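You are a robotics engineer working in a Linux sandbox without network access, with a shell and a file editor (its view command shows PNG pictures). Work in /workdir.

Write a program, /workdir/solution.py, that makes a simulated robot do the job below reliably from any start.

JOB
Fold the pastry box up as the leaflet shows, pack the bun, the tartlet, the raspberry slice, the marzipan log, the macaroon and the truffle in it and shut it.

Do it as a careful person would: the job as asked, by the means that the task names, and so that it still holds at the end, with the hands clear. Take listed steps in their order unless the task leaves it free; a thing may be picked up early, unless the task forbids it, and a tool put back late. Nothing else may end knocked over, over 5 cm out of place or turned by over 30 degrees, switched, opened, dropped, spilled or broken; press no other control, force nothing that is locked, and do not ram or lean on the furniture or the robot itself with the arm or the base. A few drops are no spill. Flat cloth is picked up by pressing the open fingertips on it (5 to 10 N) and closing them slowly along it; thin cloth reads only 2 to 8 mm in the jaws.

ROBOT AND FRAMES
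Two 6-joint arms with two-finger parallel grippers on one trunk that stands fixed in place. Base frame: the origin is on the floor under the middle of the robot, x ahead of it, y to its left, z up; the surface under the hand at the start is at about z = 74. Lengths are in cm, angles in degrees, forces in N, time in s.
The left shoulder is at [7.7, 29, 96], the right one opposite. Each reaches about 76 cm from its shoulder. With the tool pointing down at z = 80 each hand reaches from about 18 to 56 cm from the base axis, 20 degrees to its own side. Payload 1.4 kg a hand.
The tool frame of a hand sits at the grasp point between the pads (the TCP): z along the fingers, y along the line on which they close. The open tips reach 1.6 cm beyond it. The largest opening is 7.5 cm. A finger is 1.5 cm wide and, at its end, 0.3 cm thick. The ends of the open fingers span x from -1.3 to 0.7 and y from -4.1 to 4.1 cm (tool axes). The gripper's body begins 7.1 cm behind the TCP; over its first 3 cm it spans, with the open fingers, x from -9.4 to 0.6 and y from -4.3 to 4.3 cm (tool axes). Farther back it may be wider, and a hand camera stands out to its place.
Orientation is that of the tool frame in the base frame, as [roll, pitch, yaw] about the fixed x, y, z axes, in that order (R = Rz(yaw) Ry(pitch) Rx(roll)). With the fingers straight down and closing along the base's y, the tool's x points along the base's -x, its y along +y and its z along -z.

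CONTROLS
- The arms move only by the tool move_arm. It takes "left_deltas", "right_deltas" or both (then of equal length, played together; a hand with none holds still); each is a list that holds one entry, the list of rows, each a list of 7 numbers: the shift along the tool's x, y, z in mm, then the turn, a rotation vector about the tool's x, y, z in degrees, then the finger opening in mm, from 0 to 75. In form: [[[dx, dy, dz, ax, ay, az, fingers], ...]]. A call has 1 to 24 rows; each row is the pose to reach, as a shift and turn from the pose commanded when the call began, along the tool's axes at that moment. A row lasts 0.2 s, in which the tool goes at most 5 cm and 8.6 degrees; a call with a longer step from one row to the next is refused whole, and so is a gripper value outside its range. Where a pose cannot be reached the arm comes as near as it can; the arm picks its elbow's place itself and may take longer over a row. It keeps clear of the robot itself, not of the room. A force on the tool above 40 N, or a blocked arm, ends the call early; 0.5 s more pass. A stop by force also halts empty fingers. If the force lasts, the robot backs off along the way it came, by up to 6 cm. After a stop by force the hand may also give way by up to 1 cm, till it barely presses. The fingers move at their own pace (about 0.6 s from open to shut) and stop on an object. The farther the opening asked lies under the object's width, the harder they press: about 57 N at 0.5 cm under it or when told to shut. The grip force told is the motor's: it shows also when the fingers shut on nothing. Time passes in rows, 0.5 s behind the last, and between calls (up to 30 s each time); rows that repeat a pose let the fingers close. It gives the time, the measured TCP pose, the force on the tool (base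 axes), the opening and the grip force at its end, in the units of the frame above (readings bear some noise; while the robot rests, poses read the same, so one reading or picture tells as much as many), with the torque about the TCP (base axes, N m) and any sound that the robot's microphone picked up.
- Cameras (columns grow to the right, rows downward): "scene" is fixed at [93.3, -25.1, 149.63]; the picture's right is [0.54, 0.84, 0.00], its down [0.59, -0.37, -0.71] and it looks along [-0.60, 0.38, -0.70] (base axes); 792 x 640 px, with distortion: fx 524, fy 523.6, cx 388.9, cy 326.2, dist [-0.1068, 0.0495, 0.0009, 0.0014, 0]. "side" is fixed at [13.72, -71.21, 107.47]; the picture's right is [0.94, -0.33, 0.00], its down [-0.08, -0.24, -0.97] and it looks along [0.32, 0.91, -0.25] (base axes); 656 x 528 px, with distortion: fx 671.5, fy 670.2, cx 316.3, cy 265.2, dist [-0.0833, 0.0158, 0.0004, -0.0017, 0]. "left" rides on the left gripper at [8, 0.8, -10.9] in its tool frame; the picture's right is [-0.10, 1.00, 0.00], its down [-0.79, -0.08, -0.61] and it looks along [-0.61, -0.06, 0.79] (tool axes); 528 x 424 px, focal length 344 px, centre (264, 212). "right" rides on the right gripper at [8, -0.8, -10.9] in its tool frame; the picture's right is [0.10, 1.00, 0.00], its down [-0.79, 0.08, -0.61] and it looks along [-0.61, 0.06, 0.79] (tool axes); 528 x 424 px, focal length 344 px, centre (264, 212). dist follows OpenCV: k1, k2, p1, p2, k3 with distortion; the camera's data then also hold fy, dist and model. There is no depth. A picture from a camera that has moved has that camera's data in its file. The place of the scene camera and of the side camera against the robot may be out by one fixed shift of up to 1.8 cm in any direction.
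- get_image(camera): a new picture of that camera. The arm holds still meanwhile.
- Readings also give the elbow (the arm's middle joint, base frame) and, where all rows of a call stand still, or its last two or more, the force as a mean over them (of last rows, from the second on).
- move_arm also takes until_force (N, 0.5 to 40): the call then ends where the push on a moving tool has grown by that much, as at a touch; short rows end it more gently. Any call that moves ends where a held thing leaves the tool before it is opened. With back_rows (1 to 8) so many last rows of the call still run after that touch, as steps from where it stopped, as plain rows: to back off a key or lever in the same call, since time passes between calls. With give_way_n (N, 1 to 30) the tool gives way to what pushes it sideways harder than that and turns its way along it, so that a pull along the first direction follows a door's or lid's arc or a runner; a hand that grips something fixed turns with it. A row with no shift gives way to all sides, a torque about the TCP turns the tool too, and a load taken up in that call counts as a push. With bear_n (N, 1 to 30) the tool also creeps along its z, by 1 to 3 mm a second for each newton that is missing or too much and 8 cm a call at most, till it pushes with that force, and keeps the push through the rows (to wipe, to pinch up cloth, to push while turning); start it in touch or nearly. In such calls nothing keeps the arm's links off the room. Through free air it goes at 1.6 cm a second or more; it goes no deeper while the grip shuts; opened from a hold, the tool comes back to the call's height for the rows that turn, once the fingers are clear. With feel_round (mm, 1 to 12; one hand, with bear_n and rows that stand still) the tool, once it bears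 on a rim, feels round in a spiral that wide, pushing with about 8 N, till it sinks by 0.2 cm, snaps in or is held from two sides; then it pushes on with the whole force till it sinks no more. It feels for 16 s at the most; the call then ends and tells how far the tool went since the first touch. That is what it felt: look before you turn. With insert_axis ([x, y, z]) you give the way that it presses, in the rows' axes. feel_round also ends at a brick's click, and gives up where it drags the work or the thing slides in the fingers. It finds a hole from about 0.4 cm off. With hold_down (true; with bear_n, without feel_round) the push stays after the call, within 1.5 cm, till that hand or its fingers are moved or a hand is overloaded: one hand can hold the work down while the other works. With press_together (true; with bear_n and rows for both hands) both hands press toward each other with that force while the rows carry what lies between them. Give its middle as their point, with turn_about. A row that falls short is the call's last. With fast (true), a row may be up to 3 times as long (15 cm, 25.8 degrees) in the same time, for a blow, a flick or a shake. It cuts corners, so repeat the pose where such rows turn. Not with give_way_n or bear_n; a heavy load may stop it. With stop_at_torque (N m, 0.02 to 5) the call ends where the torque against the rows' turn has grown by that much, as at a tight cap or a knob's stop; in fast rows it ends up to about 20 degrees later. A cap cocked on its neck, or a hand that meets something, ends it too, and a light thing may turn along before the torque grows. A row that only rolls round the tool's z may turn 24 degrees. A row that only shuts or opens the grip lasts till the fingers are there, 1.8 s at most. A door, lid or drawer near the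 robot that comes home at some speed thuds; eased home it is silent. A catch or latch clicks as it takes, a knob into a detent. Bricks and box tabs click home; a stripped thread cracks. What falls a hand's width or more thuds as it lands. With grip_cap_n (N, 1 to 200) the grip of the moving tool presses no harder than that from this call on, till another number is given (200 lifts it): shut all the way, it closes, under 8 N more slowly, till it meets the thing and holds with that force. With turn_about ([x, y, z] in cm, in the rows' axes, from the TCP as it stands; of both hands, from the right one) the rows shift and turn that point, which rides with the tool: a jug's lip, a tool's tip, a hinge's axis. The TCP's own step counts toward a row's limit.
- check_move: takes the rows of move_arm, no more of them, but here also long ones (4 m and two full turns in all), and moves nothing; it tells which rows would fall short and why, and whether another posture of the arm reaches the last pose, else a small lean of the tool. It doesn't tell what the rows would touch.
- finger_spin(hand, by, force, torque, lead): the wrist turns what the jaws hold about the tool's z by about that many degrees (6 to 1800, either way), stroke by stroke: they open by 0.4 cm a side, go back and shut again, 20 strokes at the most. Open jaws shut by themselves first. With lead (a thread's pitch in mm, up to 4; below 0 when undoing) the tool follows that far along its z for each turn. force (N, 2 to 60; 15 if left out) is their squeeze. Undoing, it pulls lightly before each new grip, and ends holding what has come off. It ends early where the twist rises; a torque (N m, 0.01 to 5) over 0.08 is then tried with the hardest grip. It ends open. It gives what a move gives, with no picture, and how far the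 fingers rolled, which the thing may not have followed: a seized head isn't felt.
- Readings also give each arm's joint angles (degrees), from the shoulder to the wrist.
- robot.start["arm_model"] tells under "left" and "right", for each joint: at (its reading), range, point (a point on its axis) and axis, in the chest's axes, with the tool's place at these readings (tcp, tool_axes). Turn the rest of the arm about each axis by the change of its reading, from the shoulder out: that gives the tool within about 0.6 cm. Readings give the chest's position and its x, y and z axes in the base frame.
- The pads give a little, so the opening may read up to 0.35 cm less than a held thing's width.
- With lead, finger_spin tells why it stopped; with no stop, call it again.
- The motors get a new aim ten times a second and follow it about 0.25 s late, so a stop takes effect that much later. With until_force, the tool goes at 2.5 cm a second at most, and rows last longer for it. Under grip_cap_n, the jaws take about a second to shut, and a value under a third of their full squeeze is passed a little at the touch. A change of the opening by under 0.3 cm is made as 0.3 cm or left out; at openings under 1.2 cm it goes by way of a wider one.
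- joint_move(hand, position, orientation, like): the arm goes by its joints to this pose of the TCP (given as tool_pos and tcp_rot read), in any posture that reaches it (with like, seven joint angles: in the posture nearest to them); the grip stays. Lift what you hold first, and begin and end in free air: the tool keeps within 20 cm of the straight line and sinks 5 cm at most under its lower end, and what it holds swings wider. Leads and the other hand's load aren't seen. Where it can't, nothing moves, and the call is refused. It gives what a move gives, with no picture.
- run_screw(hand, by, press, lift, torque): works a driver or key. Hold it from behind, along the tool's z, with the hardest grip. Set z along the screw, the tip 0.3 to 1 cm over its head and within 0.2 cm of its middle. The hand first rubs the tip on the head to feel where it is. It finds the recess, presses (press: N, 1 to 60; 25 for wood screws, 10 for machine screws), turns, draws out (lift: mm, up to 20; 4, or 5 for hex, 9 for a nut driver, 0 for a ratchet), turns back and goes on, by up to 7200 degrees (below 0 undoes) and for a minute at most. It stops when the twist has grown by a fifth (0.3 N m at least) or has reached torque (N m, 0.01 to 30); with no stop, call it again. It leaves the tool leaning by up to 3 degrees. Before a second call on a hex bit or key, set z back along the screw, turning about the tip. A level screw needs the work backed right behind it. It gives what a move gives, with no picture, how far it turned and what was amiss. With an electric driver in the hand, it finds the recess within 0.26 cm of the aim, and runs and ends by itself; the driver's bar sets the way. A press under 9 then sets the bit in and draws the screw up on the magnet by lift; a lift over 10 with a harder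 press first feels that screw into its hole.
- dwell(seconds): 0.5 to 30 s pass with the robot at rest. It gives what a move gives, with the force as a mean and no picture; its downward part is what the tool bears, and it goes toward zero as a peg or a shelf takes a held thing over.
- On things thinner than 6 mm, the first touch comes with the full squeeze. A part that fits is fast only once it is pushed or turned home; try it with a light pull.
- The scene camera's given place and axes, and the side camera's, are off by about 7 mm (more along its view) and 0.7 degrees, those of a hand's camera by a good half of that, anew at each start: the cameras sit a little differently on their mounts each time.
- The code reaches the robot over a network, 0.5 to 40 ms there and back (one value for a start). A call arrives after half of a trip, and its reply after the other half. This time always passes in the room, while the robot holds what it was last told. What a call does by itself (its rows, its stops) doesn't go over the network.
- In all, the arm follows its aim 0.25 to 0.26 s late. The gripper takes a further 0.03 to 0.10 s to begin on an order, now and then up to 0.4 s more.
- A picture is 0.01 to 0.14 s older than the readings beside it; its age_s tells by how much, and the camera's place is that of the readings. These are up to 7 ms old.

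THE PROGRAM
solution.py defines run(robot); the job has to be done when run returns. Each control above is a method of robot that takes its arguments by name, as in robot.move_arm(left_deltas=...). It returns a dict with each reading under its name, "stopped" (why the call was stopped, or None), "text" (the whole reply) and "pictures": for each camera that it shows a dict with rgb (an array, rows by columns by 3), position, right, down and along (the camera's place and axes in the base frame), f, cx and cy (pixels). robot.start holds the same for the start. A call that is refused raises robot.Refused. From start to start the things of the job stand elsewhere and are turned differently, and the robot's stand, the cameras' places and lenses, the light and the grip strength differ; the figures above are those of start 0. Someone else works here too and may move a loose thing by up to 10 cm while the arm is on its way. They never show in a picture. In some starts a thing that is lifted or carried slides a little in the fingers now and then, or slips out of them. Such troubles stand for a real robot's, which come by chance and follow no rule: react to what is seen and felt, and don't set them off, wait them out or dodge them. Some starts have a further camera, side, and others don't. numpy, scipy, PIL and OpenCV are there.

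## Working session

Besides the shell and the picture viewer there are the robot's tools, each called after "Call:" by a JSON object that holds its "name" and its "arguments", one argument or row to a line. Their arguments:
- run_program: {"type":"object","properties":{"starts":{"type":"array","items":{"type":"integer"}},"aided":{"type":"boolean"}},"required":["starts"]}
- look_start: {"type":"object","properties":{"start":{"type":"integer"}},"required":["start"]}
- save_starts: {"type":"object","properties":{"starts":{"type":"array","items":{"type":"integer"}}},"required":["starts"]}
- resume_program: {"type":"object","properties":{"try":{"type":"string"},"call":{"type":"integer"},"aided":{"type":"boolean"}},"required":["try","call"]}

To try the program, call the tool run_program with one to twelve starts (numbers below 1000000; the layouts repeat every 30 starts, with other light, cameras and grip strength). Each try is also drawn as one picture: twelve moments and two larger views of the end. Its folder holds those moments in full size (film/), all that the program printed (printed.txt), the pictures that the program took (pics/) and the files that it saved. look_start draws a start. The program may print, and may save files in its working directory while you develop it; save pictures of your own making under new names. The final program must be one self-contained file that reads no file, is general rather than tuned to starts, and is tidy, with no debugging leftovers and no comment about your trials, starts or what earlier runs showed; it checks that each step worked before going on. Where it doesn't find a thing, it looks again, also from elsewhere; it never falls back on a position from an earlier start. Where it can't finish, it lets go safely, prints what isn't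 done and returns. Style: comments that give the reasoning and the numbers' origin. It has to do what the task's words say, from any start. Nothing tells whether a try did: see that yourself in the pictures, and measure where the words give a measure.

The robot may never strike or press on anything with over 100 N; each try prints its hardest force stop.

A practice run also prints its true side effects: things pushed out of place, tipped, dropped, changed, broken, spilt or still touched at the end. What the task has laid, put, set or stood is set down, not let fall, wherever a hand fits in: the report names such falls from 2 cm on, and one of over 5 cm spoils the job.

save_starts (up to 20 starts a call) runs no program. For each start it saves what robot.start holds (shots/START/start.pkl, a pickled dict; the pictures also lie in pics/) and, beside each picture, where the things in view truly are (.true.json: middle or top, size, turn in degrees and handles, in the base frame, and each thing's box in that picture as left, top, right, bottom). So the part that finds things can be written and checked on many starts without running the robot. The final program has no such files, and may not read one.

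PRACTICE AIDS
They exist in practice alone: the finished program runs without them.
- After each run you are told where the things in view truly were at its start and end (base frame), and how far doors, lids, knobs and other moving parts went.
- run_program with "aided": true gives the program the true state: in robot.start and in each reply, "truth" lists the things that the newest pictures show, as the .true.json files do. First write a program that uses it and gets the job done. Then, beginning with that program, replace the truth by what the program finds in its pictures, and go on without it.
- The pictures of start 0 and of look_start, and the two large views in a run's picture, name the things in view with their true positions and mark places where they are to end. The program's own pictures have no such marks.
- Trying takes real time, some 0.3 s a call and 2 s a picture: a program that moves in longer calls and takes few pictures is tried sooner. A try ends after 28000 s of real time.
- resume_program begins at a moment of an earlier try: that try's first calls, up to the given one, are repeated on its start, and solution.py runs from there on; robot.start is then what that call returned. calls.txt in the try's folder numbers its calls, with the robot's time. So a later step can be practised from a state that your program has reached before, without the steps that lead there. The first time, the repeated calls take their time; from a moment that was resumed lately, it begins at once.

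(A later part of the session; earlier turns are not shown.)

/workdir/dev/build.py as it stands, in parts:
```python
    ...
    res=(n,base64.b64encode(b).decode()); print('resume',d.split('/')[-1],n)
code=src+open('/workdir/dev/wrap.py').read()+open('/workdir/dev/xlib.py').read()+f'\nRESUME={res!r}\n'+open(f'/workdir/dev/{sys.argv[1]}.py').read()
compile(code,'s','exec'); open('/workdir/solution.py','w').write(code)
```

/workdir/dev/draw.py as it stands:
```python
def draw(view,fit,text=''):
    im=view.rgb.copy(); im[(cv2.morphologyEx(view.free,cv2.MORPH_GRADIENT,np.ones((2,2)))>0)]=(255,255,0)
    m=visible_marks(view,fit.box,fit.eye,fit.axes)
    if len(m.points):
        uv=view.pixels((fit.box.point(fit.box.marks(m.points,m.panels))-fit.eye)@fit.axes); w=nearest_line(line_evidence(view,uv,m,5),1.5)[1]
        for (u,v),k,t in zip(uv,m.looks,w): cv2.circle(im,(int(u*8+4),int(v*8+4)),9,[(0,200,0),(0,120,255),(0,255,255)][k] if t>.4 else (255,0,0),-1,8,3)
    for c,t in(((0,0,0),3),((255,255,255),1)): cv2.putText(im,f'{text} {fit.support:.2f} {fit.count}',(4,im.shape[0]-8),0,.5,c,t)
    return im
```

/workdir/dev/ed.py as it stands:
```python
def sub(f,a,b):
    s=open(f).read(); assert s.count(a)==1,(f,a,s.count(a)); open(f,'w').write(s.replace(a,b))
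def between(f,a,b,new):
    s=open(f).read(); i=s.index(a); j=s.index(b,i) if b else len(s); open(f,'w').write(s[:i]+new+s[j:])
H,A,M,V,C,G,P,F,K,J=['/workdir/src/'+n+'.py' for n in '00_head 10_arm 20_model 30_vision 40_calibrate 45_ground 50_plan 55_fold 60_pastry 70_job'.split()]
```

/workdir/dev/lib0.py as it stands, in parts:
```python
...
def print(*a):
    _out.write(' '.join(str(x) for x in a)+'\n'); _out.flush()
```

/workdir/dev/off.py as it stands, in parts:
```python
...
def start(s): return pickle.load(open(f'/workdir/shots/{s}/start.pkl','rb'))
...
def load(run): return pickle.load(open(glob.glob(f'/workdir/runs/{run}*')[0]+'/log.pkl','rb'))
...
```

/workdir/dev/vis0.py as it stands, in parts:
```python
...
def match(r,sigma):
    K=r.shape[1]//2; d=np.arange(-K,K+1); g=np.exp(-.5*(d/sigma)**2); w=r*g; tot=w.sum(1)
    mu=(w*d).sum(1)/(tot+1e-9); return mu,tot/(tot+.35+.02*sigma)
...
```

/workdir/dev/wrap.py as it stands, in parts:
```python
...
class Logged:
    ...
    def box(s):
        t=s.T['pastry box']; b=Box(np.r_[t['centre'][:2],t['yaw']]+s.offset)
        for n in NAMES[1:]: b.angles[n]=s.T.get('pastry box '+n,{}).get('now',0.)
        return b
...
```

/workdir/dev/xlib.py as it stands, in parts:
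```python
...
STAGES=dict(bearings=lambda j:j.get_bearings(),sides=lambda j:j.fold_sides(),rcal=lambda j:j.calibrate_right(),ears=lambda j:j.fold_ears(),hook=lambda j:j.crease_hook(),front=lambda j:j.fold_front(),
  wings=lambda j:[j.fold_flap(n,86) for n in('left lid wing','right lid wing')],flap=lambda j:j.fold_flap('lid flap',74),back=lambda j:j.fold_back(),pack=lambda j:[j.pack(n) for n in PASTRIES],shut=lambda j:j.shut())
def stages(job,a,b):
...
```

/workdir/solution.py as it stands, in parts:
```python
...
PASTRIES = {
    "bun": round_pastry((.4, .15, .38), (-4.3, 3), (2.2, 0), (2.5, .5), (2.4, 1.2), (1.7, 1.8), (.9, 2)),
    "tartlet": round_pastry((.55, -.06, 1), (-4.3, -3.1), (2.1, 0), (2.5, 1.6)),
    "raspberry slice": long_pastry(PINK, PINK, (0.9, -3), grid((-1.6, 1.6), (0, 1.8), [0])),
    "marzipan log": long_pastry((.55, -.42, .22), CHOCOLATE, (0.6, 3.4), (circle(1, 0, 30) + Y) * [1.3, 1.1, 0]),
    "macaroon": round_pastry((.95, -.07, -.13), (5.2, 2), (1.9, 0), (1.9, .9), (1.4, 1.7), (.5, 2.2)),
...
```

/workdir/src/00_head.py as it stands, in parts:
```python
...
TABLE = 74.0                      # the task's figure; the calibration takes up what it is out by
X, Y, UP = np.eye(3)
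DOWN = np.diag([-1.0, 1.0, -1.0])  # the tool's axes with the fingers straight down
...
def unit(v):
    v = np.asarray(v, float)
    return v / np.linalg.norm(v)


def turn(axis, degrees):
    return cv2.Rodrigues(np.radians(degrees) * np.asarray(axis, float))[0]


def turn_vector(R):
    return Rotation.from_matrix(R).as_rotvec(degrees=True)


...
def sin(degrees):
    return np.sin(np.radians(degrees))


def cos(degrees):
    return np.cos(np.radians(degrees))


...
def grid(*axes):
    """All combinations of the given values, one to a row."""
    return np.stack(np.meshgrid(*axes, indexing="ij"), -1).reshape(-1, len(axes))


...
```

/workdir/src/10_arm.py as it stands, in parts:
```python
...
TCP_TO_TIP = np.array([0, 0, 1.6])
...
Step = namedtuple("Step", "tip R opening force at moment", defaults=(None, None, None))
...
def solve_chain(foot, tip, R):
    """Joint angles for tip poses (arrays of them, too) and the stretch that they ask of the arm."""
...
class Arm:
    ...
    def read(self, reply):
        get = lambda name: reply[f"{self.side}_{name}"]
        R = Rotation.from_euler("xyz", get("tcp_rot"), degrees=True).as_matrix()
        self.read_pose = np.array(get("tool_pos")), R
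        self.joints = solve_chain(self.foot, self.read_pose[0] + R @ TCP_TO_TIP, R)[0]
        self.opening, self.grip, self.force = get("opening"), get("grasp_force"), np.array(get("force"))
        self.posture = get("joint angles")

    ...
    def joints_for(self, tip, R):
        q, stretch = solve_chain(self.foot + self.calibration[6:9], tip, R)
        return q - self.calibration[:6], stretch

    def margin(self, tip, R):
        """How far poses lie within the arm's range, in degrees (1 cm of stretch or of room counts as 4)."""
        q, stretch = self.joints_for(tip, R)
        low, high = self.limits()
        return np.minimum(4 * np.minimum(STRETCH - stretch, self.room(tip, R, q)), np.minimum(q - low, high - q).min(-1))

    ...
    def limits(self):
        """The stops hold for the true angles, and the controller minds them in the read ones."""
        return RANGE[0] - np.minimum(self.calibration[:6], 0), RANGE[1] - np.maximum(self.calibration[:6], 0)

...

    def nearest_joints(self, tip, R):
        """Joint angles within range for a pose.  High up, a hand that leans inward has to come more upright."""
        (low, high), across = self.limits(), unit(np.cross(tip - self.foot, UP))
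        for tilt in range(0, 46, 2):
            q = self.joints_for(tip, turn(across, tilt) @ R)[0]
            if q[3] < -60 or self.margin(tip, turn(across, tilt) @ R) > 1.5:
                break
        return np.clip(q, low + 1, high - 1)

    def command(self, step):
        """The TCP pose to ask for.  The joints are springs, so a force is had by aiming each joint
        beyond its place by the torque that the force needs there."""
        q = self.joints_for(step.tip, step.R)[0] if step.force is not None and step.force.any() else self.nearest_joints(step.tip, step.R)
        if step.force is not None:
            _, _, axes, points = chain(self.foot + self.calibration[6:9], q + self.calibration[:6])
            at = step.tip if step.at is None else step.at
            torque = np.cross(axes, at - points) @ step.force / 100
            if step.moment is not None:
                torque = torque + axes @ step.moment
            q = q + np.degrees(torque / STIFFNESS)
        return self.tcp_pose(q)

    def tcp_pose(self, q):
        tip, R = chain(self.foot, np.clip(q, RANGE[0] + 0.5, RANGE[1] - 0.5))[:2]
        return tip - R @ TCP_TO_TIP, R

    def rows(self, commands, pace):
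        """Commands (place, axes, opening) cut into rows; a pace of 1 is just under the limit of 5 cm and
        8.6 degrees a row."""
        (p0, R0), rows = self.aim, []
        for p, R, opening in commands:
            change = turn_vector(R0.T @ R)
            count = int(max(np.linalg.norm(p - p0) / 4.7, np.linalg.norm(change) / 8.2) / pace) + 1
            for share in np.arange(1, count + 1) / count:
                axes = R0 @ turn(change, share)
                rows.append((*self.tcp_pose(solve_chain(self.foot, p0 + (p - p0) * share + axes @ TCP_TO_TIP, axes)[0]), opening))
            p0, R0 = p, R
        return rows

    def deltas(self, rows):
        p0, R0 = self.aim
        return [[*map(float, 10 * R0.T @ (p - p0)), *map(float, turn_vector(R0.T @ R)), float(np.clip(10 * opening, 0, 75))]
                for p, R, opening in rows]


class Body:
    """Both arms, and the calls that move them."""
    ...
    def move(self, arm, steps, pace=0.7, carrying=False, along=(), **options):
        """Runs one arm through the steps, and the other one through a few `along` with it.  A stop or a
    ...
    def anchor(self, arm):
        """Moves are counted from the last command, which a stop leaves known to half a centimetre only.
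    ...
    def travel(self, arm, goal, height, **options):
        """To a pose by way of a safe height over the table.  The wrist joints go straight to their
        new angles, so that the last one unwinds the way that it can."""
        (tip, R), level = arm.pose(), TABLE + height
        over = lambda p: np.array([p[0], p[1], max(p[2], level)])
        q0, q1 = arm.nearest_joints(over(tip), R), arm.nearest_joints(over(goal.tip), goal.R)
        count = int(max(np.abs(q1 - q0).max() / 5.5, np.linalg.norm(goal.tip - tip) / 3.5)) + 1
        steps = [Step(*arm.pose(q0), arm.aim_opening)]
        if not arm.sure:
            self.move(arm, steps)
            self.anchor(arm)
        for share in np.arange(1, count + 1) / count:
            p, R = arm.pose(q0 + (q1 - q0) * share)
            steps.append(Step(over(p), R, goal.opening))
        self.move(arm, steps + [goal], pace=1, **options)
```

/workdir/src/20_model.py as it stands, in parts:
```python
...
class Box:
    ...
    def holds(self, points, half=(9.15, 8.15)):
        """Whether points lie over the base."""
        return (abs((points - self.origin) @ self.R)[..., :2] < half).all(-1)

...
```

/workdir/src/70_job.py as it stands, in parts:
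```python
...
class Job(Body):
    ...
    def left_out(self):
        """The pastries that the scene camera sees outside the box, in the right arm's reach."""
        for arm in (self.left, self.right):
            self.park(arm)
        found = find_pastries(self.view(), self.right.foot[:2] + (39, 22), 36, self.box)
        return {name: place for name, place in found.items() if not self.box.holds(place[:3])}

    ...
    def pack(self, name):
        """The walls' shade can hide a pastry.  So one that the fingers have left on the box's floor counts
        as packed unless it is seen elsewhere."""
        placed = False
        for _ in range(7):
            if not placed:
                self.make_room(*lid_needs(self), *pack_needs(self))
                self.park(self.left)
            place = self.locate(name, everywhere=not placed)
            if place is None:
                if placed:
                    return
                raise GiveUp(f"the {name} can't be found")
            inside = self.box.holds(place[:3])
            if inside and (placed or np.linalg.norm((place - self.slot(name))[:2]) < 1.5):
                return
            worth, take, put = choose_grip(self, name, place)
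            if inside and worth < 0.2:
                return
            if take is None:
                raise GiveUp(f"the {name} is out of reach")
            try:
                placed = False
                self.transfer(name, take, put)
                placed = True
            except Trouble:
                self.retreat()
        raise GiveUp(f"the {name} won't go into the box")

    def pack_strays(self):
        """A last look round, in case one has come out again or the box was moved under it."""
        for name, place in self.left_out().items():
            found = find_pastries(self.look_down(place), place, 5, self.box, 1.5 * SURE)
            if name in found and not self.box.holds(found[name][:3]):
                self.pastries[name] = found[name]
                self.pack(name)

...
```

```bash
cd /workdir; python - <<'EOF'
exec(open('/workdir/dev/ed.py').read())
sub(J,"if not self.box.holds(place[:3])}","if place[0] > self.ground.edge and not self.box.holds(place[:3])}")
sub(J,'''        placed = False
        for _ in range(7):
''','''        placed, self.pastries = False, self.pastries or self.left_out()
        for _ in range(7):
''')
sub('/workdir/dev/xlib.py',"pack=lambda j:[j.pack(n) for n in PASTRIES]","pack=lambda j:[j.pack(n) for n in PASTRIES]+[j.pack_strays()]")
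EOF
cat dev/l.sh; cat dev/wrap.py; bash dev/l.sh 073_start48 455 482
```

```text
#!/bin/bash
# l.sh run_start from to
awk -v a=$2 -v b=$3 '($1+0>=a && $1+0<=b) || ($1=="NOTE" && $2>=a && $2<=b)' /workdir/runs/$1/out.txt | cut -c1-${W:-118}; echo

# ================= dev only =================
import zlib, pickle, base64, time, traceback
np.set_printoptions(precision=2, suppress=True, linewidth=200)
_out=open('out.txt','w')
def say(*a):
    _out.write(' '.join(str(x) for x in a)+'\n'); _out.flush()
SHORT={'front wall':'F','wall top':'T','inner wall':'I','back wall':'B','lid':'L','lid flap':'LF','right side':'rS','left side':'lS','right front ear':'rFE','left front ear':'lFE','right back ear':'rBE','left back ear':'lBE','right lid wing':'rW','left lid wing':'lW'}
class Logged:
    def __init__(s,robot,n0=0):
        s.r=robot; s.start=robot.start; s.Refused=robot.Refused; s.n=n0; s.log=[]; s.T={}; s.shown={}; s.job=None; s.marks={}; s.offset=np.zeros(3); s.verbose=True; s.sides=['left']; s.see(robot.start)
    def see(s,rep):
        t=rep.get('truth') or []
        for x in (t if isinstance(t,list) else t['things']): s.T[x['name']]=x
    def __getattr__(s,name):
        def call(**k):
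            rep=getattr(s.r,name)(**k); s.n+=1; s.see(rep); j=s.job
            st=None if j is None or getattr(j,'box',None) is None else dict(place=j.box.place.copy(),angles=dict(j.box.angles),cal=[j.left.calibration.copy(),j.right.calibration.copy()],arms=[{k:getattr(a,k) for k in('calibration','aim','aim_opening','sure')} for a in(j.left,j.right)])
            s.log.append((s.n,name,k,dict(rep),st,dict(s.T)))
            if name=='move_arm': s.sides=[h for h in('left','right') if h+'_deltas' in k]
            if name not in('get_image','check_move'):
                odd=[l for l in rep['text'].split('\n') if l and not l.startswith(('t:','left_','right_','chest','left joints allow','right joints allow','stops so far'))]
                if odd: say('   NOTE',s.n,' | '.join(odd)[:170])
                if s.verbose and j is not None and getattr(j,'box',None) is not None:
                    pass
                    for h in getattr(s,'sides',['left']):
                        arm=getattr(j,h); arm.read(rep); s.line(arm,rep)
            return rep
        return call
    def box(s):
        t=s.T['pastry box']; b=Box(np.r_[t['centre'][:2],t['yaw']]+s.offset)
        for n in NAMES[1:]: b.angles[n]=s.T.get('pastry box '+n,{}).get('now',0.)
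        return b
    def line(s,arm,rep):
        b=s.box() if 'pastry box' in s.T else s.job.box; tip,R=arm.pose(); p=(tip-b.origin)@b.R; ch=[]
        if 'pastry box' in s.T:
            for n in NAMES[1:]:
                if abs(b.angles[n]-s.shown.get(n,0))>.7: ch.append(f'{SHORT[n]}={b.angles[n]:.{int(n in("wall top","inner wall") and b.angles[n]>65)}f}'); s.shown[n]=b.angles[n]
            t=s.T['pastry box']; pl=np.r_[b.place,t['tilt']]
            if np.abs(pl-s.shown.get('pl',0)).max()>.25: ch.append('@%.1f,%.1f,%.1f t%.0f'%tuple(pl)); s.shown['pl']=pl
        z=b.R.T@R[:,2]; f=b.R.T@np.array(rep.get(arm.side+'_mean force',arm.force))
        say(f"{s.n} {arm.side[0]} {p[0]:.1f},{p[1]:.1f},{p[2]:.2f} z{np.degrees(np.arcsin(z[0])):.0f},{np.degrees(np.arcsin(z[1])):.0f} o{arm.opening:.2f} g{arm.grip:.0f} f{f[0]:.0f},{f[1]:.0f},{f[2]:.0f}",*ch)
    def mark(s,name):
        j=s.job; say('== MARK',name,s.n)
        s.marks[name]=(s.n,pickle.dumps(dict(T=s.T,offset=s.offset,arms=[{k:getattr(a,k) for k in('calibration','aim','aim_opening','sure')} for a in(j.left,j.right)],box=(j.box.place,j.box.angles),extra=dict(mount=j.mount,ground=zlib.compress(pickle.dumps(j.ground.__dict__)),pastries=getattr(j,'pastries',None) and {k:tuple(v) for k,v in j.pastries.items()}))))
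def run(robot):
    r=Logged(robot,RESUME[0] if RESUME else 0); job=(Job if 'Job' in globals() else Body)(r); r.job=job
    if RESUME:
        d=pickle.loads(base64.b64decode(RESUME[1])); r.T={**d['T'],**r.T}; r.offset=d.get('offset',np.zeros(3))
        for a,x in zip((job.left,job.right),d['arms']): a.__dict__.update(x)
        job.box=Box(*d['box']); job.mount=d['extra']['mount']; job.ground=Ground.__new__(Ground); job.ground.__dict__.update(pickle.loads(zlib.decompress(d['extra']['ground'])))
        r.marks['resumed']=(RESUME[0],base64.b64decode(RESUME[1]))
    try: main(job)
    except GiveUp as e: say('!! GiveUp',e)
    except Exception: say('!!'+traceback.format_exc()[-900:])
    finally: say('END',r.n,r.log[-1][3].get('t') if r.log else 0); pickle.dump(r.log,open('log.pkl','wb')); pickle.dump(r.marks,open('marks.pkl','wb'))
455 l -10.3,22.0,0.29 z-9,-0 o5.88 g11 f-8,0,23
456 l -10.0,22.0,0.71 z-18,-0 o5.70 g12 f-7,-0,23 lW=31
457 l -10.0,22.0,0.71 z-18,-0 o5.70 g11 f-8,-0,23
458 l -9.7,22.0,1.08 z-27,-0 o5.43 g8 f-7,-0,22 lW=45
459 l -9.7,22.0,1.08 z-27,-0 o5.43 g7 f-7,-0,22 lBE=90
460 l -10.3,21.9,1.56 z-28,-1 o3.57 g0 f-4,-1,2 lW=22 @39.9,20.0,-1.7 t0
461 l -11.7,21.8,6.96 z-0,0 o7.50 g0 f5,2,-1
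462 l -5.0,2.5,16.88 z-1,14 o0.00 g39 f-1,0,-1
464 l -14.9,14.2,17.61 z7,-4 o0.00 g39 f2,0,0
465 l -15.6,17.4,17.07 z12,-6 o0.00 g39 f0,0,-1
   NOTE 467 left hand out of reach, approached as far as the arm can: row 12 (row 12: the arm would meet the robot's b
467 l -14.8,18.2,14.27 z40,6 o3.99 g0 f-0,2,-0
468 l -14.9,18.2,14.27 z40,6 o3.99 g0 f0,0,-0
469 l -14.9,18.2,14.26 z40,6 o3.99 g0 f1,0,-0
   NOTE 470 left hand out of reach, approached as far as the arm can: row 7 (row 7: the arm would meet the robot's bod
470 l -15.3,17.6,15.63 z60,9 o0.00 g40 f2,0,1
```

```bash
cd /workdir; grep -n -A30 "^465 " runs/073_start48/out.txt | cut -c1-230 | head -50; python - <<'EOF'
exec(open('/workdir/dev/off.py').read())
L=load('073_start48')
for e in L:
    if 464<=e[0]<=470 and e[1]!='get_image': print(e[0],e[1],len(e[2].get('left_deltas',[[]])[0]),e[3]['left_joint angles'],e[3]['left_tool_pos'],[l[:300] for l in e[3]['text'].split('\n') if 'reach' in l])
print(L[465][4]['cal'][0],L[465][4]['place'],L[465][4]['angles'])
EOF
```

```text
448:465 l -15.6,17.4,17.07 z12,-6 o0.00 g39 f0,0,-1
449->> 466 look @39.8,20.1,-1 err -0.1,0.1,0.2 lW=20/22 s0.95
450->> 466 overfold H-9,22f1 4 20 141
451-   NOTE 467 left hand out of reach, approached as far as the arm can: row 12 (row 12: the arm would meet the robot's body; short by 0.4 cm and 7.0 degrees)
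452-467 l -14.8,18.2,14.27 z40,6 o3.99 g0 f-0,2,-0
453->> Trouble in approach the left hand fell short of a pose
454->> Trouble in overfold the left hand fell short of a pose
455-468 l -14.9,18.2,14.27 z40,6 o3.99 g0 f0,0,-0
456-469 l -14.9,18.2,14.26 z40,6 o3.99 g0 f1,0,-0
457-   NOTE 470 left hand out of reach, approached as far as the arm can: row 7 (row 7: the arm would meet the robot's body; short by 0.2 cm and 4.0 degrees)
458-470 l -15.3,17.6,15.63 z60,9 o0.00 g40 f2,0,1
459->> 472 look @39.0,20.5,-1 err -0.9,0.5,1.1 lW=0/22 s0.81
460->> comfort 0.40
461->> plan 0.98
462->> 472 slide H-9,0f1 [37. 20. -7.] 10
463->> Trouble in approach row 12 steps farther than a row can; nothing moved
464->> Trouble in slide row 12 steps farther than a row can; nothing moved
465->> 474 look @39.0,20.5,-1 err -0.9,0.5,1.1 lW=0/22 s0.83
466->> comfort 0.38
467->> plan 1.20
468->> 474 slide H-9,4f1 [43. 18.  8.] 13
469->> Trouble in approach row 12 steps farther than a row can; nothing moved
470->> Trouble in slide row 12 steps farther than a row can; nothing moved
471->> 476 look @39.0,20.5,-1 err -0.9,0.5,1.0 lW=0/22 s0.83
472->> comfort 0.44
473->> plan 1.00
474->> 476 slide H-9,0f1 [37. 20. -7.] 10
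475->> Trouble in approach row 12 steps farther than a row can; nothing moved
476->> Trouble in slide row 12 steps farther than a row can; nothing moved
477->> 478 look @39.1,20.5,-1 err -0.8,0.5,1.1 lW=0/22 s0.81
478->> comfort 0.46
464 move_arm 24 [-16.1, -12.4, 0.0, 124.7, 61.5, 83.8, -19.2] [25.05, 35.13, 93.64] []
465 move_arm 7 [-24.6, -17.3, 0.0, 129.3, 59.4, 78.4, -52.4] [24.28, 38.48, 93.08] []
467 move_arm 24 [-39.3, -41.0, 0.0, 154.9, 29.9, 69.2, -17.9] [24.37, 39.06, 90.09] ["left hand out of reach, approached as far as the arm can: row 12 (row 12: the arm would meet the robot's body; short by 0.4 cm and 7.0 degrees)"]
468 move_arm 1 [-39.5, -41.0, 0.0, 154.9, 29.9, 69.2, -17.9] [24.35, 39.09, 90.09] []
469 joint_move 0 [-39.4, -41.0, 0.0, 154.9, 29.9, 69.2, -17.9] [24.36, 39.1, 90.08] []
470 move_arm 16 [-44.9, -79.8, 0.0, 170.6, 32.0, 58.1, -40.0] [23.33, 38.26, 91.02] ["left hand out of reach, approached as far as the arm can: row 7 (row 7: the arm would meet the robot's body; short by 0.2 cm and 4.0 degrees)"]
[-0.01 -0.01  1.09 -0.49  0.53 -1.13  0.55 -0.54  0.17 -0.01 -0.17  0.09 -0.16 -0.74  0.05] [39.49 20.07  0.12] {'base': 0.0, 'front wall': 90, 'wall top': 82, 'inner wall': 98, 'back wall': 0.0, 'lid': 0.0, 'lid flap': 0.0, 'right side': 90, 'right front ear': 90, 'right back ear': np.float64(89.73689627310627), 'right lid wing': 0.0, 'left side': 90, 'left front ear': 90, 'left back ear': np.float64(91.70067806590511), 'left lid wing': 0.0}
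```

```bash
cd /workdir; cat > dev/t33.py <<'EOF'
# Monte Carlo of travel(): least margin along the rows, and longest row
exec(open('/workdir/dev/off.py').read())
rng=np.random.default_rng(0); st=start(0)
class R0: start=st
B=Body(R0); arm=B.left; arm.calibration[:9]=[0,0,1.09,-.49,.53,-1.13,.55,-.54,.17]
def pose():
    while 1:
        tip=np.array([rng.uniform(17,60),rng.uniform(-5,55),rng.uniform(78,95)]); a=rng.uniform(0,360)
        R=turn([cos(a),sin(a),0],rng.uniform(0,45))@turn(UP,rng.uniform(0,360))@DOWN
        if arm.margin(tip,R)>3 and (rng.random()<.2 or arm.margin(tip,R)<10): return Step(tip,R,0)
out=[]; t0=time.time()
def fake(a,steps,pace=.7,**k):
    rows=a.rows([(*a.command(s),s.opening) for s in steps],pace); P=[a.aim]+[r[:2] for r in rows]
    jump=max(max(np.linalg.norm(p[0]-q[0])/5,np.linalg.norm(turn_vector(p[1].T@q[1]))/8.6) for p,q in zip(P,P[1:]))
    T=[a.pose(solve_chain(a.foot,p+R@TCP_TO_TIP,R)[0]) for p,R,_ in rows]
    out.append((min(a.margin(*t) for t in T),jump,len(rows),min(t[0][2] for t in T[len(T)//3:2*len(T)//3])))
B.move=fake
for i in range(500):
    a,b=pose(),pose(); arm.joints=arm.joints_for(a.tip,a.R)[0]; arm.aim=arm.tcp_pose(arm.joints); B.travel(arm,b,rng.choice([11,11,20]))
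o=np.array(out); print('margin',np.percentile(o[:,0],[0,1,5,10,25,50]),'<0:',(o[:,0]<0).mean(),'<-4',(o[:,0]<-4).mean(),'jump',o[:,1].max(),(o[:,1]>1).mean(),'rows',np.percentile(o[:,2],[50,90,100]),'z',o[:,3].min(),time.time()-t0)
EOF
python dev/t33.py
```

```text
margin [-46.71 -27.41   1.61   2.     3.12   4.63] <0: 0.024 <-4 0.022 jump 0.9531648995793631 0.0 rows [20. 38. 74.] z 84.97883254789406 13.270176649093628
```

```bash
cd /workdir; python - <<'EOF'
exec(open('/workdir/dev/ed.py').read())
between(A,'    def nearest_joints','    def command','''    def nearest_joints(self, tip, R, shifts=(0,)):
        """Joint angles within range for a pose, if need be leaning otherwise or shifted outward.  High up, a hand
        that leans inward has to come more upright, and so has one that leans outward near the platform."""
        if self.margin(tip, R) < 1:
            out, changes = unit((tip - self.foot) * [1, 1, 0]), grid(shifts, range(-30, 46, 2))
            tips, turns = tip + changes[:, :1] * out, Rotation.from_rotvec(changes[:, 1:] * np.cross(out, UP), degrees=True).as_matrix() @ R
            best = (np.minimum(self.margin(tips, turns), 2) - abs(changes) @ [0.15, 0.05]).argmax()
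            tip, R = tips[best], turns[best]
        low, high = self.limits()
        return np.clip(self.joints_for(tip, R)[0], low + 1, high - 1)

''')
between(A,'    def rows(','    def deltas','''    def rows(self, commands, pace):
        """Commands (place, axes, opening) cut into rows; a pace of 1 is just under the limit of 5 cm and
        8.6 degrees a row.  Bringing the rows within the joints' range may make them longer again."""
        def cut(commands, pace):
            p0, R0 = self.aim
            for p, R, opening in commands:
                change = turn_vector(R0.T @ R)
                count = int(max(np.linalg.norm(p - p0) / 4.7, np.linalg.norm(change) / 8.2) / pace) + 1
                yield from ((p0 + (p - p0) * share, R0 @ turn(change, share), opening) for share in np.arange(1, count + 1) / count)
                p0, R0 = p, R

        in_range = lambda p, R: self.tcp_pose(solve_chain(self.foot, p + R @ TCP_TO_TIP, R)[0])
        return list(cut([(*in_range(p, R), opening) for p, R, opening in cut(commands, pace)], 1.03))

''')
between(A,'''        (tip, R), level = arm.pose(), TABLE + height''',None,'''        over = lambda tip, R: arm.nearest_joints(np.r_[tip[:2], max(tip[2], TABLE + height)], R, range(0, 12, 2))
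        q0, q1 = over(*arm.pose()), over(goal.tip, goal.R)
        count = int(max(np.abs(q1 - q0).max() / 5.5, np.linalg.norm(goal.tip - arm.pose()[0]) / 3.5)) + 1
        steps = [Step(*arm.pose(q0), arm.aim_opening)]
        if not arm.sure:
            self.move(arm, steps)
            self.anchor(arm)
        steps += [Step(*arm.pose(over(*arm.pose(q))), goal.opening) for q in np.linspace(q0, q1, count + 1)[1:]]
        self.move(arm, steps + [goal], pace=1, **options)


''')
EOF
python dev/t33.py
```

```text
margin [0.29 1.07 1.43 2.16 3.15 4.68] <0: 0.0 <-4 0.0 jump 0.9531648995793677 0.0 rows [20. 38. 74.] z 84.9973708522042 16.317920923233032
```

```bash
cd /workdir; python dev/sum.py 073 54 | cut -c1-1500; W=150 bash dev/l.sh 073_start54 344 440
```

```text
#### 073_start54 
 [bearings 24] 24:pinch →lS=19; 44:overfold →lS=55; 57:slide(39,30,21) →; 68:pinch →rS=9; 88:pinch →rS=18; 109:overfold →rS=58; 124:overfold →rS=83; 139:overfold →lS=80; 
 [sides 152] 152:slide(37,26,-3) →; 
 [rcal 185] →rFE=88/76,rBE=90,lFE=74,lBE=92; 
 [ears 231] 231:pinch →T=9,rFE=88/76; 256:scoop →T=50/45,rFE=88/76; 272:overfold →T=64,rFE=88/76; 
 [hook 286] 286:slide(37,24,-0) →rFE=88/76; 303:lift →F=26,T=58,I=-2/4,rFE=88/77; 323:raise →F=42,T=57,I=38/4,rS=83/77,rFE=88/77; 344:lock →I=38/4,rS=83/77,rFE=88/77; →F=22,T=62,I=0,rS=83/77,rFE=88/76; 383:slide(36,22,-1) →rFE=88/76; 400:raise →F=43,T=61/56,I=0,rFE=88/77,lS=80/74; 421:lock !40N! 
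!! GiveUp the box can't be made out END 467 None
344 l -2.6,2.5,-0.13 z-0,-27 o0.00 g42 f-3,0,21
345 r 0.6,-11.6,10.31 z30,38 o7.50 g0 f-0,-1,3
347 r -11.8,-69.5,21.39 z-0,0 o0.00 g43 f-0,1,-0
348 l -8.3,-6.0,17.02 z12,7 o0.00 g42 f3,-0,0
350 l -2.2,7.2,17.46 z-2,-6 o0.00 g42 f-7,-1,-2
351 l 1.9,10.3,17.06 z-3,-13 o0.00 g42 f-2,-0,-1
353 r -0.0,-11.2,10.22 z31,38 o7.48 g0 f1,1,4
355 r 0.1,-11.2,7.58 z31,38 o7.48 g0 f-1,0,2
356 r -0.0,-11.4,7.19 z30,38 o7.48 g0 f1,-0,-0
357 r 0.1,-9.4,4.17 z30,38 o7.48 g0 f-2,-4,2
358 r 0.2,-9.6,9.17 z26,56 o7.48 g0 f1,0,2 @35.9,30.0,-2.4 t6
359 r 0.5,-9.5,8.86 z29,39 o5.48 g0 f1,1,0 @36.4,32.6,-2.4 t0
360 r 0.3,-9.7,6.80 z28,30 o4.89 g0 f-4,-8,1 F=43 T=56
361 r 0.0,-9.8,7.97 z29,37 o5.48 g0 f1,2,0 F=43 T=57 @36.5,33.0,-1.4 t0
362 r -0.2,-10.0,5.70 z29,26 o4.89 g0 f-3,-4,-0
363 r -0.7,-12.0,1.66 z27,10 o3.99 g0 f-2,-6,-0 F=38
364 r -0.6,-12.3,0.85 z27,6 o3.21 g1 f-1,-3,4 F=14
365 r -0.5,-12.3,0.58 z27,7 o2.52 g7 f0,3,7 F=8 T=74.1 I=5 @36.5,32.6,-1.4 t0
366 r -0.2,-13.1,2.39 z31,1 o0.21 g56 f2,6,0 F=21 T=65.5 I=1 rBE=89 @37.3,30.2,-0.4 t0
367 r -0.3,-12.7,6.90 z30,8 o5.96 g0 f4,6,0 F=23 T=60 I=3
368 r -11.9,-75.6,21.92 z0,-1 o0.00 g43 f4,-2,1 lBE=90
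369 r -12.0,-75.5,21.86 z0,-1 o0.00 g43 f2,-2,1
370 l -1.8,-2.0,5.94 z-3,-25 o0.00 g42 f1,-0,3
371 l -3.1,-4.0,7.24 z-1,-28 o0.00 g42 f1,0,-2
372 l -8.9,-18.9,16.95 z12,7 o0.00 g42 f1,0,0
374 l -2.5,-5.7,17.30 z-2,-6 o0.00 g42 f-6,2,-1
375 l 1.5,-2.8,17.10 z-3,-13 o0.00 g43 f-2,-1,-1
377 l -12.9,15.2,21.70 z0,-0 o0.00 g42 f-0,-0,0
379 l -8.5,-13.1,17.03 z12,7 o0.00 g42 f1,0,1
381 l -2.2,0.2,17.58 z-2,-7 o0.00 g42 f-2,-1,-0
382 l 1.8,3.2,17.11 z-3,-13 o0.00 g42 f3,1,0
384 l 10.0,-0.1,7.70 z-7,-1 o3.00 g0 f1,0,2
386 l 10.1,-0.1,6.64 z-7,-1 o3.00 g0 f2,-1,2
387 l 9.9,-0.2,6.29 z-8,0 o3.00 g0 f-2,1,-1
388 l 9.5,-0.2,2.66 z-7,0 o0.21 g56 f-0,0,1 rS=82 @37.3,30.3,-1.4 t0
389 l 9.5,-0.3,2.71 z-7,0 o0.21 g56 f-2,0,0 @36.4,22.8,-1.4 t0
390 l 9.6,-0.3,2.75 z-7,0 o0.21 g56 f3,-0,1
391 l 10.1,-0.3,7.43 z-8,0 o3.00 g0 f-0,0,-3
392 l 1.9,9.8,16.87 z-4,-13 o0.00 g42 f1,-0,1
394 l -7.4,-1.4,17.33 z5,4 o0.00 g42 f-4,2,-2
395 l -8.5,-6.7,17.00 z12,7 o0.00 g43 f0,-0,-1
397 l -2.5,1.8,7.59 z0,-28 o0.00 g42 f3,1,0
399 l -2.5,1.9,2.09 z0,-28 o0.00 g43 f-3,-1,3
400 l -2.4,2.2,-0.10 z0,-27 o0.00 g42 f-2,-1,20
401 r 0.5,-12.0,10.28 z30,34 o7.50 g0 f-1,-1,2
403 r 0.5,-12.1,7.51 z30,34 o7.50 g0 f0,0,4
404 r 0.2,-12.2,7.23 z30,34 o7.50 g0 f-4,-4,2
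405 r 0.0,-11.2,3.21 z30,34 o7.50 g0 f-2,-2,2
406 r 0.2,-9.4,3.52 z30,34 o7.50 g0 f-2,-3,1 F=24
407 r 0.1,-6.1,5.99 z30,34 o7.50 g0 f-1,-6,2 F=80 T=56 rFE=89 lS=74 lFE=92
408 r 0.1,-6.1,6.03 z30,34 o7.50 g0 f-1,-7,0
409 r 0.2,-11.3,8.56 z30,34 o7.50 g0 f3,4,-3 F=44 rFE=77 lFE=75
410 r -10.4,-68.2,21.45 z-0,0 o0.00 g43 f3,-1,0 rS=77
411 l -2.9,2.0,7.34 z0,-28 o0.00 g42 f1,1,-2
412 l -6.7,-15.1,16.83 z9,10 o0.00 g43 f-1,0,-1
414 l -2.2,-1.8,17.62 z-4,-2 o0.00 g42 f2,-1,-0
415 l 4.2,2.5,17.08 z-6,-12 o0.00 g42 f-3,0,1
417 l -2.6,2.0,7.84 z0,-28 o0.00 g42 f1,0,3
419 l -2.2,2.1,2.27 z1,-28 o0.00 g42 f1,0,2
420 l -2.8,2.0,1.93 z-0,-28 o0.00 g43 f-3,-2,1
421 l -2.5,2.5,-0.11 z1,-26 o0.00 g42 f-2,-0,22
422 r 0.5,-11.7,10.42 z30,39 o7.48 g0 f-3,-3,3
424 r 0.5,-11.6,7.58 z30,39 o7.48 g0 f-1,-0,3
425 r 0.3,-11.7,7.22 z29,39 o7.48 g0 f-0,0,-0
426 r 0.2,-9.9,4.34 z29,39 o7.48 g0 f-2,-4,2
427 r 0.1,-6.3,6.75 z30,48 o7.50 g2 f-1,-8,7 F=95 T=50 rFE=114 lS=75 lFE=111 @36.4,22.6,-0.4 t0
428 r 0.1,-6.5,6.49 z30,48 o6.72 g1 f-1,-10,4 rFE=117 lFE=112
429 r 0.2,-5.9,5.04 z30,27 o5.46 g0 f-4,-13,8 T=57 I=13 rFE=119 lS=78 lFE=118
430 r 0.2,-5.7,5.21 z30,20 o5.00 g0 f-4,-17,13 I=16 rFE=120 lS=79 lFE=119
431 r 0.4,-6.0,5.20 z31,35 o6.11 g2 f1,-7,4 F=94 T=59 I=5 rFE=111 lFE=111
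432 r 0.3,-5.9,4.85 z30,27 o5.54 g1 f-2,-14,5 T=63 I=13 rFE=113 lS=81 lFE=113
433 r 0.2,-5.9,4.66 z30,17 o4.89 g8 f-2,-14,13 F=92 T=57 I=30 lS=83
434 r 0.2,-6.0,4.58 z30,5 o4.41 g19 f-3,-13,17 F=92 T=41 I=58 rFE=111 lS=85 lFE=111
435 r 0.2,-6.5,4.42 z30,1 o3.65 g24 f-3,-9,17 T=25 I=82.9 rFE=106 lS=86 lFE=106
   NOTE 436 stopped in row 4 (right hand): the force on the tool passed its limit at 40 N (the readings are from after the stop); the commanded pose i
436 r -0.4,-7.3,0.65 z29,-1 o2.60 g2 f0,2,0 F=88 T=84.4 I=75.2 rFE=90 lS=89 lFE=90
437 r -1.0,-6.8,6.05 z28,-2 o4.75 g16 f4,10,-5 F=69 T=27 I=67.9 B=11 rFE=86 lS=81 lFE=85 @35.2,21.1,-3.4 t11
438 l -1.8,3.8,8.17 z-1,-30 o0.00 g42 f-0,-0,-2 F=58 T=35 I=72.0 B=3 rFE=83 lFE=82 @34.7,22.7,-2.4 t9
439 r -0.8,-7.8,12.45 z28,-1 o4.68 g14 f1,2,-1 F=49 T=37 rFE=80 lFE=79 @34.6,22.7,-2.4 t17
440 r -0.7,-7.8,12.60 z28,-2 o4.68 g14 f-3,-7,-4
```

```bash
cd /workdir; cat > dev/locks.py <<'EOF'
import glob,re,sys
for f in sorted(glob.glob('/workdir/runs/0[4-9]*/out.txt')+glob.glob('/workdir/runs/1*/out.txt')):
    if f.split('/')[-2][:3]<sys.argv[1]: continue
    S={}; cur=None
    def end():
        if cur: print(f.split('/')[-2][:3],f.split('start')[1][:-8],cur['h'],cur['s'],'| maxE %.0f minT %.0f'%(cur['e'],cur['t']),'click' if cur['c'] else 'FAIL','40N' if cur['n'] else '')
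    for l in open(f):
        m=re.match(r'>> (\d+) (\w+) (.*)',l)
        if m and m[2] in('lock_front','look'):
            end(); cur=None
            if m[2]=='lock_front': cur=dict(h=m[1]+' '+m[3],s=' '.join(f'{k}={S.get(k,0):.0f}' for k in('F','T','I','lS','rS','lFE','rFE')),e=0,t=99,c=0,n=0)
        elif re.match(r'\d+ [lr] ',l):
            for k,v in re.findall(r'(\w+)=(-?[\d.]+)',l): S[k]=float(v)
            if cur: cur['e']=max(cur['e'],S.get('lFE',0),S.get('rFE',0)); cur['t']=min(cur['t'],S.get('T',0))
        elif cur and 'NOTE' in l: cur['c']|='click' in l; cur['n']|='40 N' in l
    end()
EOF
python dev/locks.py 040
```

```text
065 22 390 (-1, 30) F=44 T=56 I=4 lS=76 rS=74 lFE=76 rFE=76 | maxE 120 minT 49 FAIL 
065 22 420 (-1, 30) F=54 T=61 I=18 lS=81 rS=78 lFE=81 rFE=79 | maxE 113 minT 44 click 
066 13 395 (-1, 30) F=42 T=56 I=6 lS=75 rS=78 lFE=76 rFE=76 | maxE 117 minT 48 FAIL 
066 13 426 (-1, 30) F=53 T=53 I=53 lS=81 rS=81 lFE=81 rFE=81 | maxE 81 minT 53 FAIL 
066 13 466 (-1, 30) F=53 T=56 I=56 lS=84 rS=84 lFE=83 rFE=84 | maxE 100 minT -1 FAIL 
066 13 502 (-1, 30) F=53 T=20 I=63 lS=80 rS=81 lFE=80 rFE=80 | maxE 111 minT 15 FAIL 
066 13 542 (-1, 30) F=53 T=28 I=68 lS=80 rS=81 lFE=80 rFE=81 | maxE 106 minT -2 FAIL 
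066 13 577 (-1, 30) F=53 T=19 I=68 lS=80 rS=81 lFE=80 rFE=80 | maxE 106 minT 15 FAIL 
066 13 614 (-1, 30) F=53 T=26 I=70 lS=80 rS=81 lFE=80 rFE=80 | maxE 105 minT 16 FAIL 
066 14 373 (-1, 30) F=45 T=54 I=6 lS=76 rS=77 lFE=76 rFE=76 | maxE 116 minT 49 click 
066 22 409 (-1, 30) F=44 T=56 I=3 lS=76 rS=76 lFE=76 rFE=76 | maxE 118 minT 39 FAIL 
066 26 553 (-1, 30) F=49 T=50 I=3 lS=79 rS=75 lFE=78 rFE=76 | maxE 116 minT 50 FAIL 
066 3 340 (-1, 30) F=51 T=52 I=5 lS=77 rS=79 lFE=76 rFE=78 | maxE 78 minT 52 FAIL 
066 3 392 (-1, 30) F=49 T=60 I=3 lS=76 rS=82 lFE=75 rFE=80 | maxE 118 minT 52 FAIL 
073 41 366 (-1, 30) F=44 T=57 I=4 lS=75 rS=76 lFE=76 rFE=76 | maxE 117 minT 50 click 
073 43 530 (-1, 30) F=43 T=50 I=7 lS=75 rS=76 lFE=76 rFE=76 | maxE 114 minT 47 click 
073 48 418 (-1, 30) F=50 T=51 I=6 lS=76 rS=76 lFE=76 rFE=76 | maxE 117 minT 49 click 
073 54 344 (-1, 30) F=45 T=54 I=4 lS=75 rS=77 lFE=75 rFE=77 | maxE 77 minT 54 FAIL 
073 54 421 (-1, 30) F=44 T=56 I=3 lS=74 rS=77 lFE=75 rFE=77 | maxE 120 minT 25 FAIL 40N
073 56 418 (-1, 30) F=45 T=54 I=6 lS=75 rS=77 lFE=76 rFE=76 | maxE 133 minT 48 FAIL 
073 56 448 (-1, 30) F=50 T=59 I=8 lS=79 rS=82 lFE=78 rFE=81 | maxE 81 minT 59 FAIL 
073 56 586 (-1, 22) F=48 T=47 I=-1 lS=79 rS=78 lFE=78 rFE=78 | maxE 118 minT 47 click 
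073 58 396 (-1, 30) F=49 T=52 I=5 lS=75 rS=76 lFE=76 rFE=76 | maxE 118 minT 49 click 
073 59 398 (-1, 30) F=46 T=54 I=5 lS=76 rS=77 lFE=76 rFE=76 | maxE 116 minT 50 click 
```

```bash
cd /workdir; sed -n 1,75p src/20_model.py; W=150 bash dev/l.sh 073_start56 419 470 | grep " r "
```

```text
# ----------------------------------------------------------------------------------------- the box

# The blank as measured in the hand cameras' pictures.  Its frame lies in the middle of the base,
# halfway through the 0.3 cm card, with y toward the lid.
HALF_CARD = 0.15
Panel = namedtuple("Panel", "parent crease outward outline")


def mirrored(points):
    return [(-x, y) for x, y in points[::-1]]


def symmetric(*points):
    return list(points) + mirrored(points)


PANELS = {
    "base": Panel(None, (0, 0), (0, 1), symmetric((9.15, -8.15), (9.15, 8.15))),
    "front wall": Panel("base", (0, -8.15), (0, -1), symmetric((9.27, -12.96), (9.27, -8.15))),
    "wall top": Panel("front wall", (0, -12.96), (0, -1), symmetric((8.85, -13.64), (8.85, -12.96))),
    "inner wall": Panel("wall top", (0, -13.64), (0, -1), symmetric((8.6, -18.33), (8.85, -13.64))),
    "back wall": Panel("base", (0, 8.15), (0, 1), symmetric((9.15, 8.15), (9.15, 12.95))),
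    "lid": Panel("back wall", (0, 12.95), (0, 1), symmetric((8.67, 12.95), (8.67, 28.3))),
    "lid flap": Panel("lid", (0, 28.3), (0, 1), symmetric((8.15, 28.3), (7.07, 32.27))),
}
for _name, _sign, _flip in (("right", 1, list), ("left", -1, mirrored)):
    PANELS[_name + " side"] = Panel("base", (9.15 * _sign, 0), (_sign, 0), _flip(
        [(9.15, -7.82), (13.95, -7.82), (13.95, 7.82), (9.15, 7.82)]))
    PANELS[_name + " front ear"] = Panel(_name + " side", (11.6 * _sign, -7.82), (0, -1), _flip(
        [(9.45, -7.82), (9.45, -13.82), (12.8, -13.82), (13.77, -11.8), (13.77, -7.82)]))
    PANELS[_name + " back ear"] = Panel(_name + " side", (11.6 * _sign, 7.82), (0, 1), _flip(
        [(13.77, 7.82), (13.77, 11.3), (12.8, 13.32), (9.45, 13.32), (9.45, 7.82)]))
    PANELS[_name + " lid wing"] = Panel("lid", (8.67 * _sign, 21.9), (_sign, 0), _flip(
        [(8.67, 13.6), (9.5, 13.75), (10.4, 14.5), (11.65, 15.95), (12.63, 17.9), (12.63, 25.95), (8.67, 27.65)]))
NAMES = list(PANELS)
CUT, CREASE, RIM, SLOT = range(4)      # the rim's two creases lie too close to be told apart while flat


def crease_of(name):
    """A point on a panel's crease, the direction into the panel and the axis that folds it up."""
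    point, outward = (np.array([*v, 0.0]) for v in PANELS[name][1:3])
    return point, outward, np.cross(outward, UP)


def carried_by(names):
    """These panels and all that hang on them."""
    carried = set(names)
    for name in NAMES:
        if PANELS[name].parent in carried:
            carried.add(name)
    return carried


def placements(angles):
    """Each panel's turn and shift from where it lies in the flat blank."""
    placed = {"base": (np.eye(3), np.zeros(3))}
    for name in NAMES[1:]:
        point, _, axis = crease_of(name)
        R, (parent_R, parent_t) = turn(axis, angles[name]), placed[PANELS[name].parent]
        placed[name] = parent_R @ R, parent_t + parent_R @ (point - R @ point)
    return tuple(np.array([placed[name][k] for name in NAMES]) for k in (0, 1))


def make_marks(spacing=0.6):
    """Points along all that shows as a line: cut edges, creases and the two slots."""
    def on_crease(name, q):
        point, outward, axis = (v[:2] for v in crease_of(name))
        along = np.array(PANELS[name].outline) @ axis
        return abs((q - point) @ outward) < 1e-6 and along.min() <= q @ axis <= along.max()

    lines = [(0, SLOT, (x - 1.6, -7.53), (x + 1.6, -7.53)) for x in (-5, 5)]
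    for index, (name, panel) in enumerate(PANELS.items()):
        for a, b in zip(panel.outline, panel.outline[1:] + panel.outline[:1]):
            middle = np.add(a, b) / 2
            if panel.parent and on_crease(name, middle):
419 r -0.2,-11.5,10.55 z30,39 o7.47 g0 f-1,-1,3
421 r -0.2,-11.2,7.49 z30,39 o7.47 g0 f1,1,3
422 r -0.3,-11.3,7.26 z30,39 o7.47 g0 f1,0,-1
423 r -0.3,-9.8,4.10 z30,38 o7.47 g0 f-1,-3,2
424 r -0.4,-6.0,6.77 z30,48 o7.50 g1 f-2,-10,8 F=96 T=48 rFE=124 lFE=119
425 r -0.3,-6.2,6.04 z30,48 o6.85 g1 f0,-6,2 F=95 rFE=117 lS=74 lFE=112
426 r -0.3,-5.5,4.97 z29,28 o5.60 g0 f-5,-17,8 F=97 T=55 I=12 rFE=125 lS=75 lFE=124
427 r -0.4,-5.4,5.19 z30,20 o5.05 g5 f-3,-16,12 I=15 rFE=126 lS=76 lFE=125
428 r -0.3,-5.5,5.44 z31,35 o6.05 g2 f1,-6,5 T=57 I=7 rFE=125 lS=75 lFE=122 @38.0,20.6,-6.9 t0
429 r -0.4,-5.6,4.89 z30,27 o5.45 g0 f-3,-16,6 T=56 I=12 rFE=126 lS=76 lFE=124
430 r -0.5,-5.5,5.17 z30,17 o4.88 g6 f-4,-16,13 I=16 rFE=127 lS=77 lFE=126
431 r -0.5,-5.2,5.52 z30,5 o3.90 g0 f-4,-16,17 T=61 I=15 rFE=131 lS=79 lFE=129
432 r -0.4,-5.0,5.49 z31,4 o3.20 g0 f-3,-7,18 F=96 T=62 rFE=132 lS=79 lFE=131
433 r -0.3,-4.7,5.42 z31,5 o2.48 g0 f-2,-6,19 T=65 I=13 rFE=133 lFE=132
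434 r 0.2,-4.5,5.60 z33,6 o0.00 g39 f0,6,7 F=93 T=71.7 I=11 rFE=126 lS=83 lFE=126
435 r -0.4,-6.8,7.13 z31,8 o6.05 g0 f4,11,-1 F=50 T=68.2 I=8 rFE=81 lS=79 lFE=78
436 r -5.3,-67.4,21.61 z0,-0 o0.00 g40 f4,-1,1 rS=82
437 r -5.3,-67.4,21.61 z0,-0 o0.00 g39 f2,-1,0
449 r 0.0,-11.4,10.68 z30,38 o7.50 g0 f0,-0,1
451 r -5.5,-67.4,21.68 z-0,-0 o0.00 g35 f-3,3,-3
457 r 0.1,-11.3,10.45 z30,38 o7.50 g0 f-0,-0,1
459 r -0.1,-11.4,7.55 z30,38 o7.50 g0 f0,0,2
460 r 0.1,-9.8,4.25 z30,38 o7.50 g0 f-2,-3,2
461 r 0.3,-9.3,9.50 z25,57 o7.50 g1 f-0,1,4 F=51 @37.8,26.6,-9.9 t6
462 r 0.4,-7.4,9.34 z29,39 o5.50 g0 f0,-4,-1 F=54 rS=82 rFE=82 lS=78 lFE=79 @38.2,27.5,-8.9 t0
463 r 0.4,-7.2,7.78 z29,31 o4.90 g0 f-0,-4,2 T=71.8
464 r 0.4,-7.8,8.39 z29,38 o5.60 g0 f1,2,-1 F=53 T=63 @38.1,27.8,-8.9 t0
465 r 0.4,-7.5,7.18 z29,28 o4.67 g0 f-0,-5,4 T=74.7 rBE=90
466 r -0.0,-11.8,1.25 z27,9 o4.05 g0 f-4,-14,1 F=28 T=59 I=7 rFE=78 lS=79 lFE=78 @38.3,29.0,-8.9 t0
467 r -0.2,-11.8,0.68 z27,6 o3.17 g1 f-1,-4,3 F=12 @38.3,28.7,-8.9 t0
468 r -0.0,-12.0,0.66 z27,6 o2.55 g6 f-2,-2,6 T=71.3
469 r 0.2,-10.8,4.02 z31,3 o0.35 g51 f1,6,3 F=59 T=34 I=-6 rS=79 rFE=81 lS=77 lFE=80 @38.5,25.6,-6.9 t0
470 r -0.1,-11.4,7.02 z30,8 o6.00 g0 f3,10,-1 F=37 T=47 I=-1 rFE=78 lFE=78
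```

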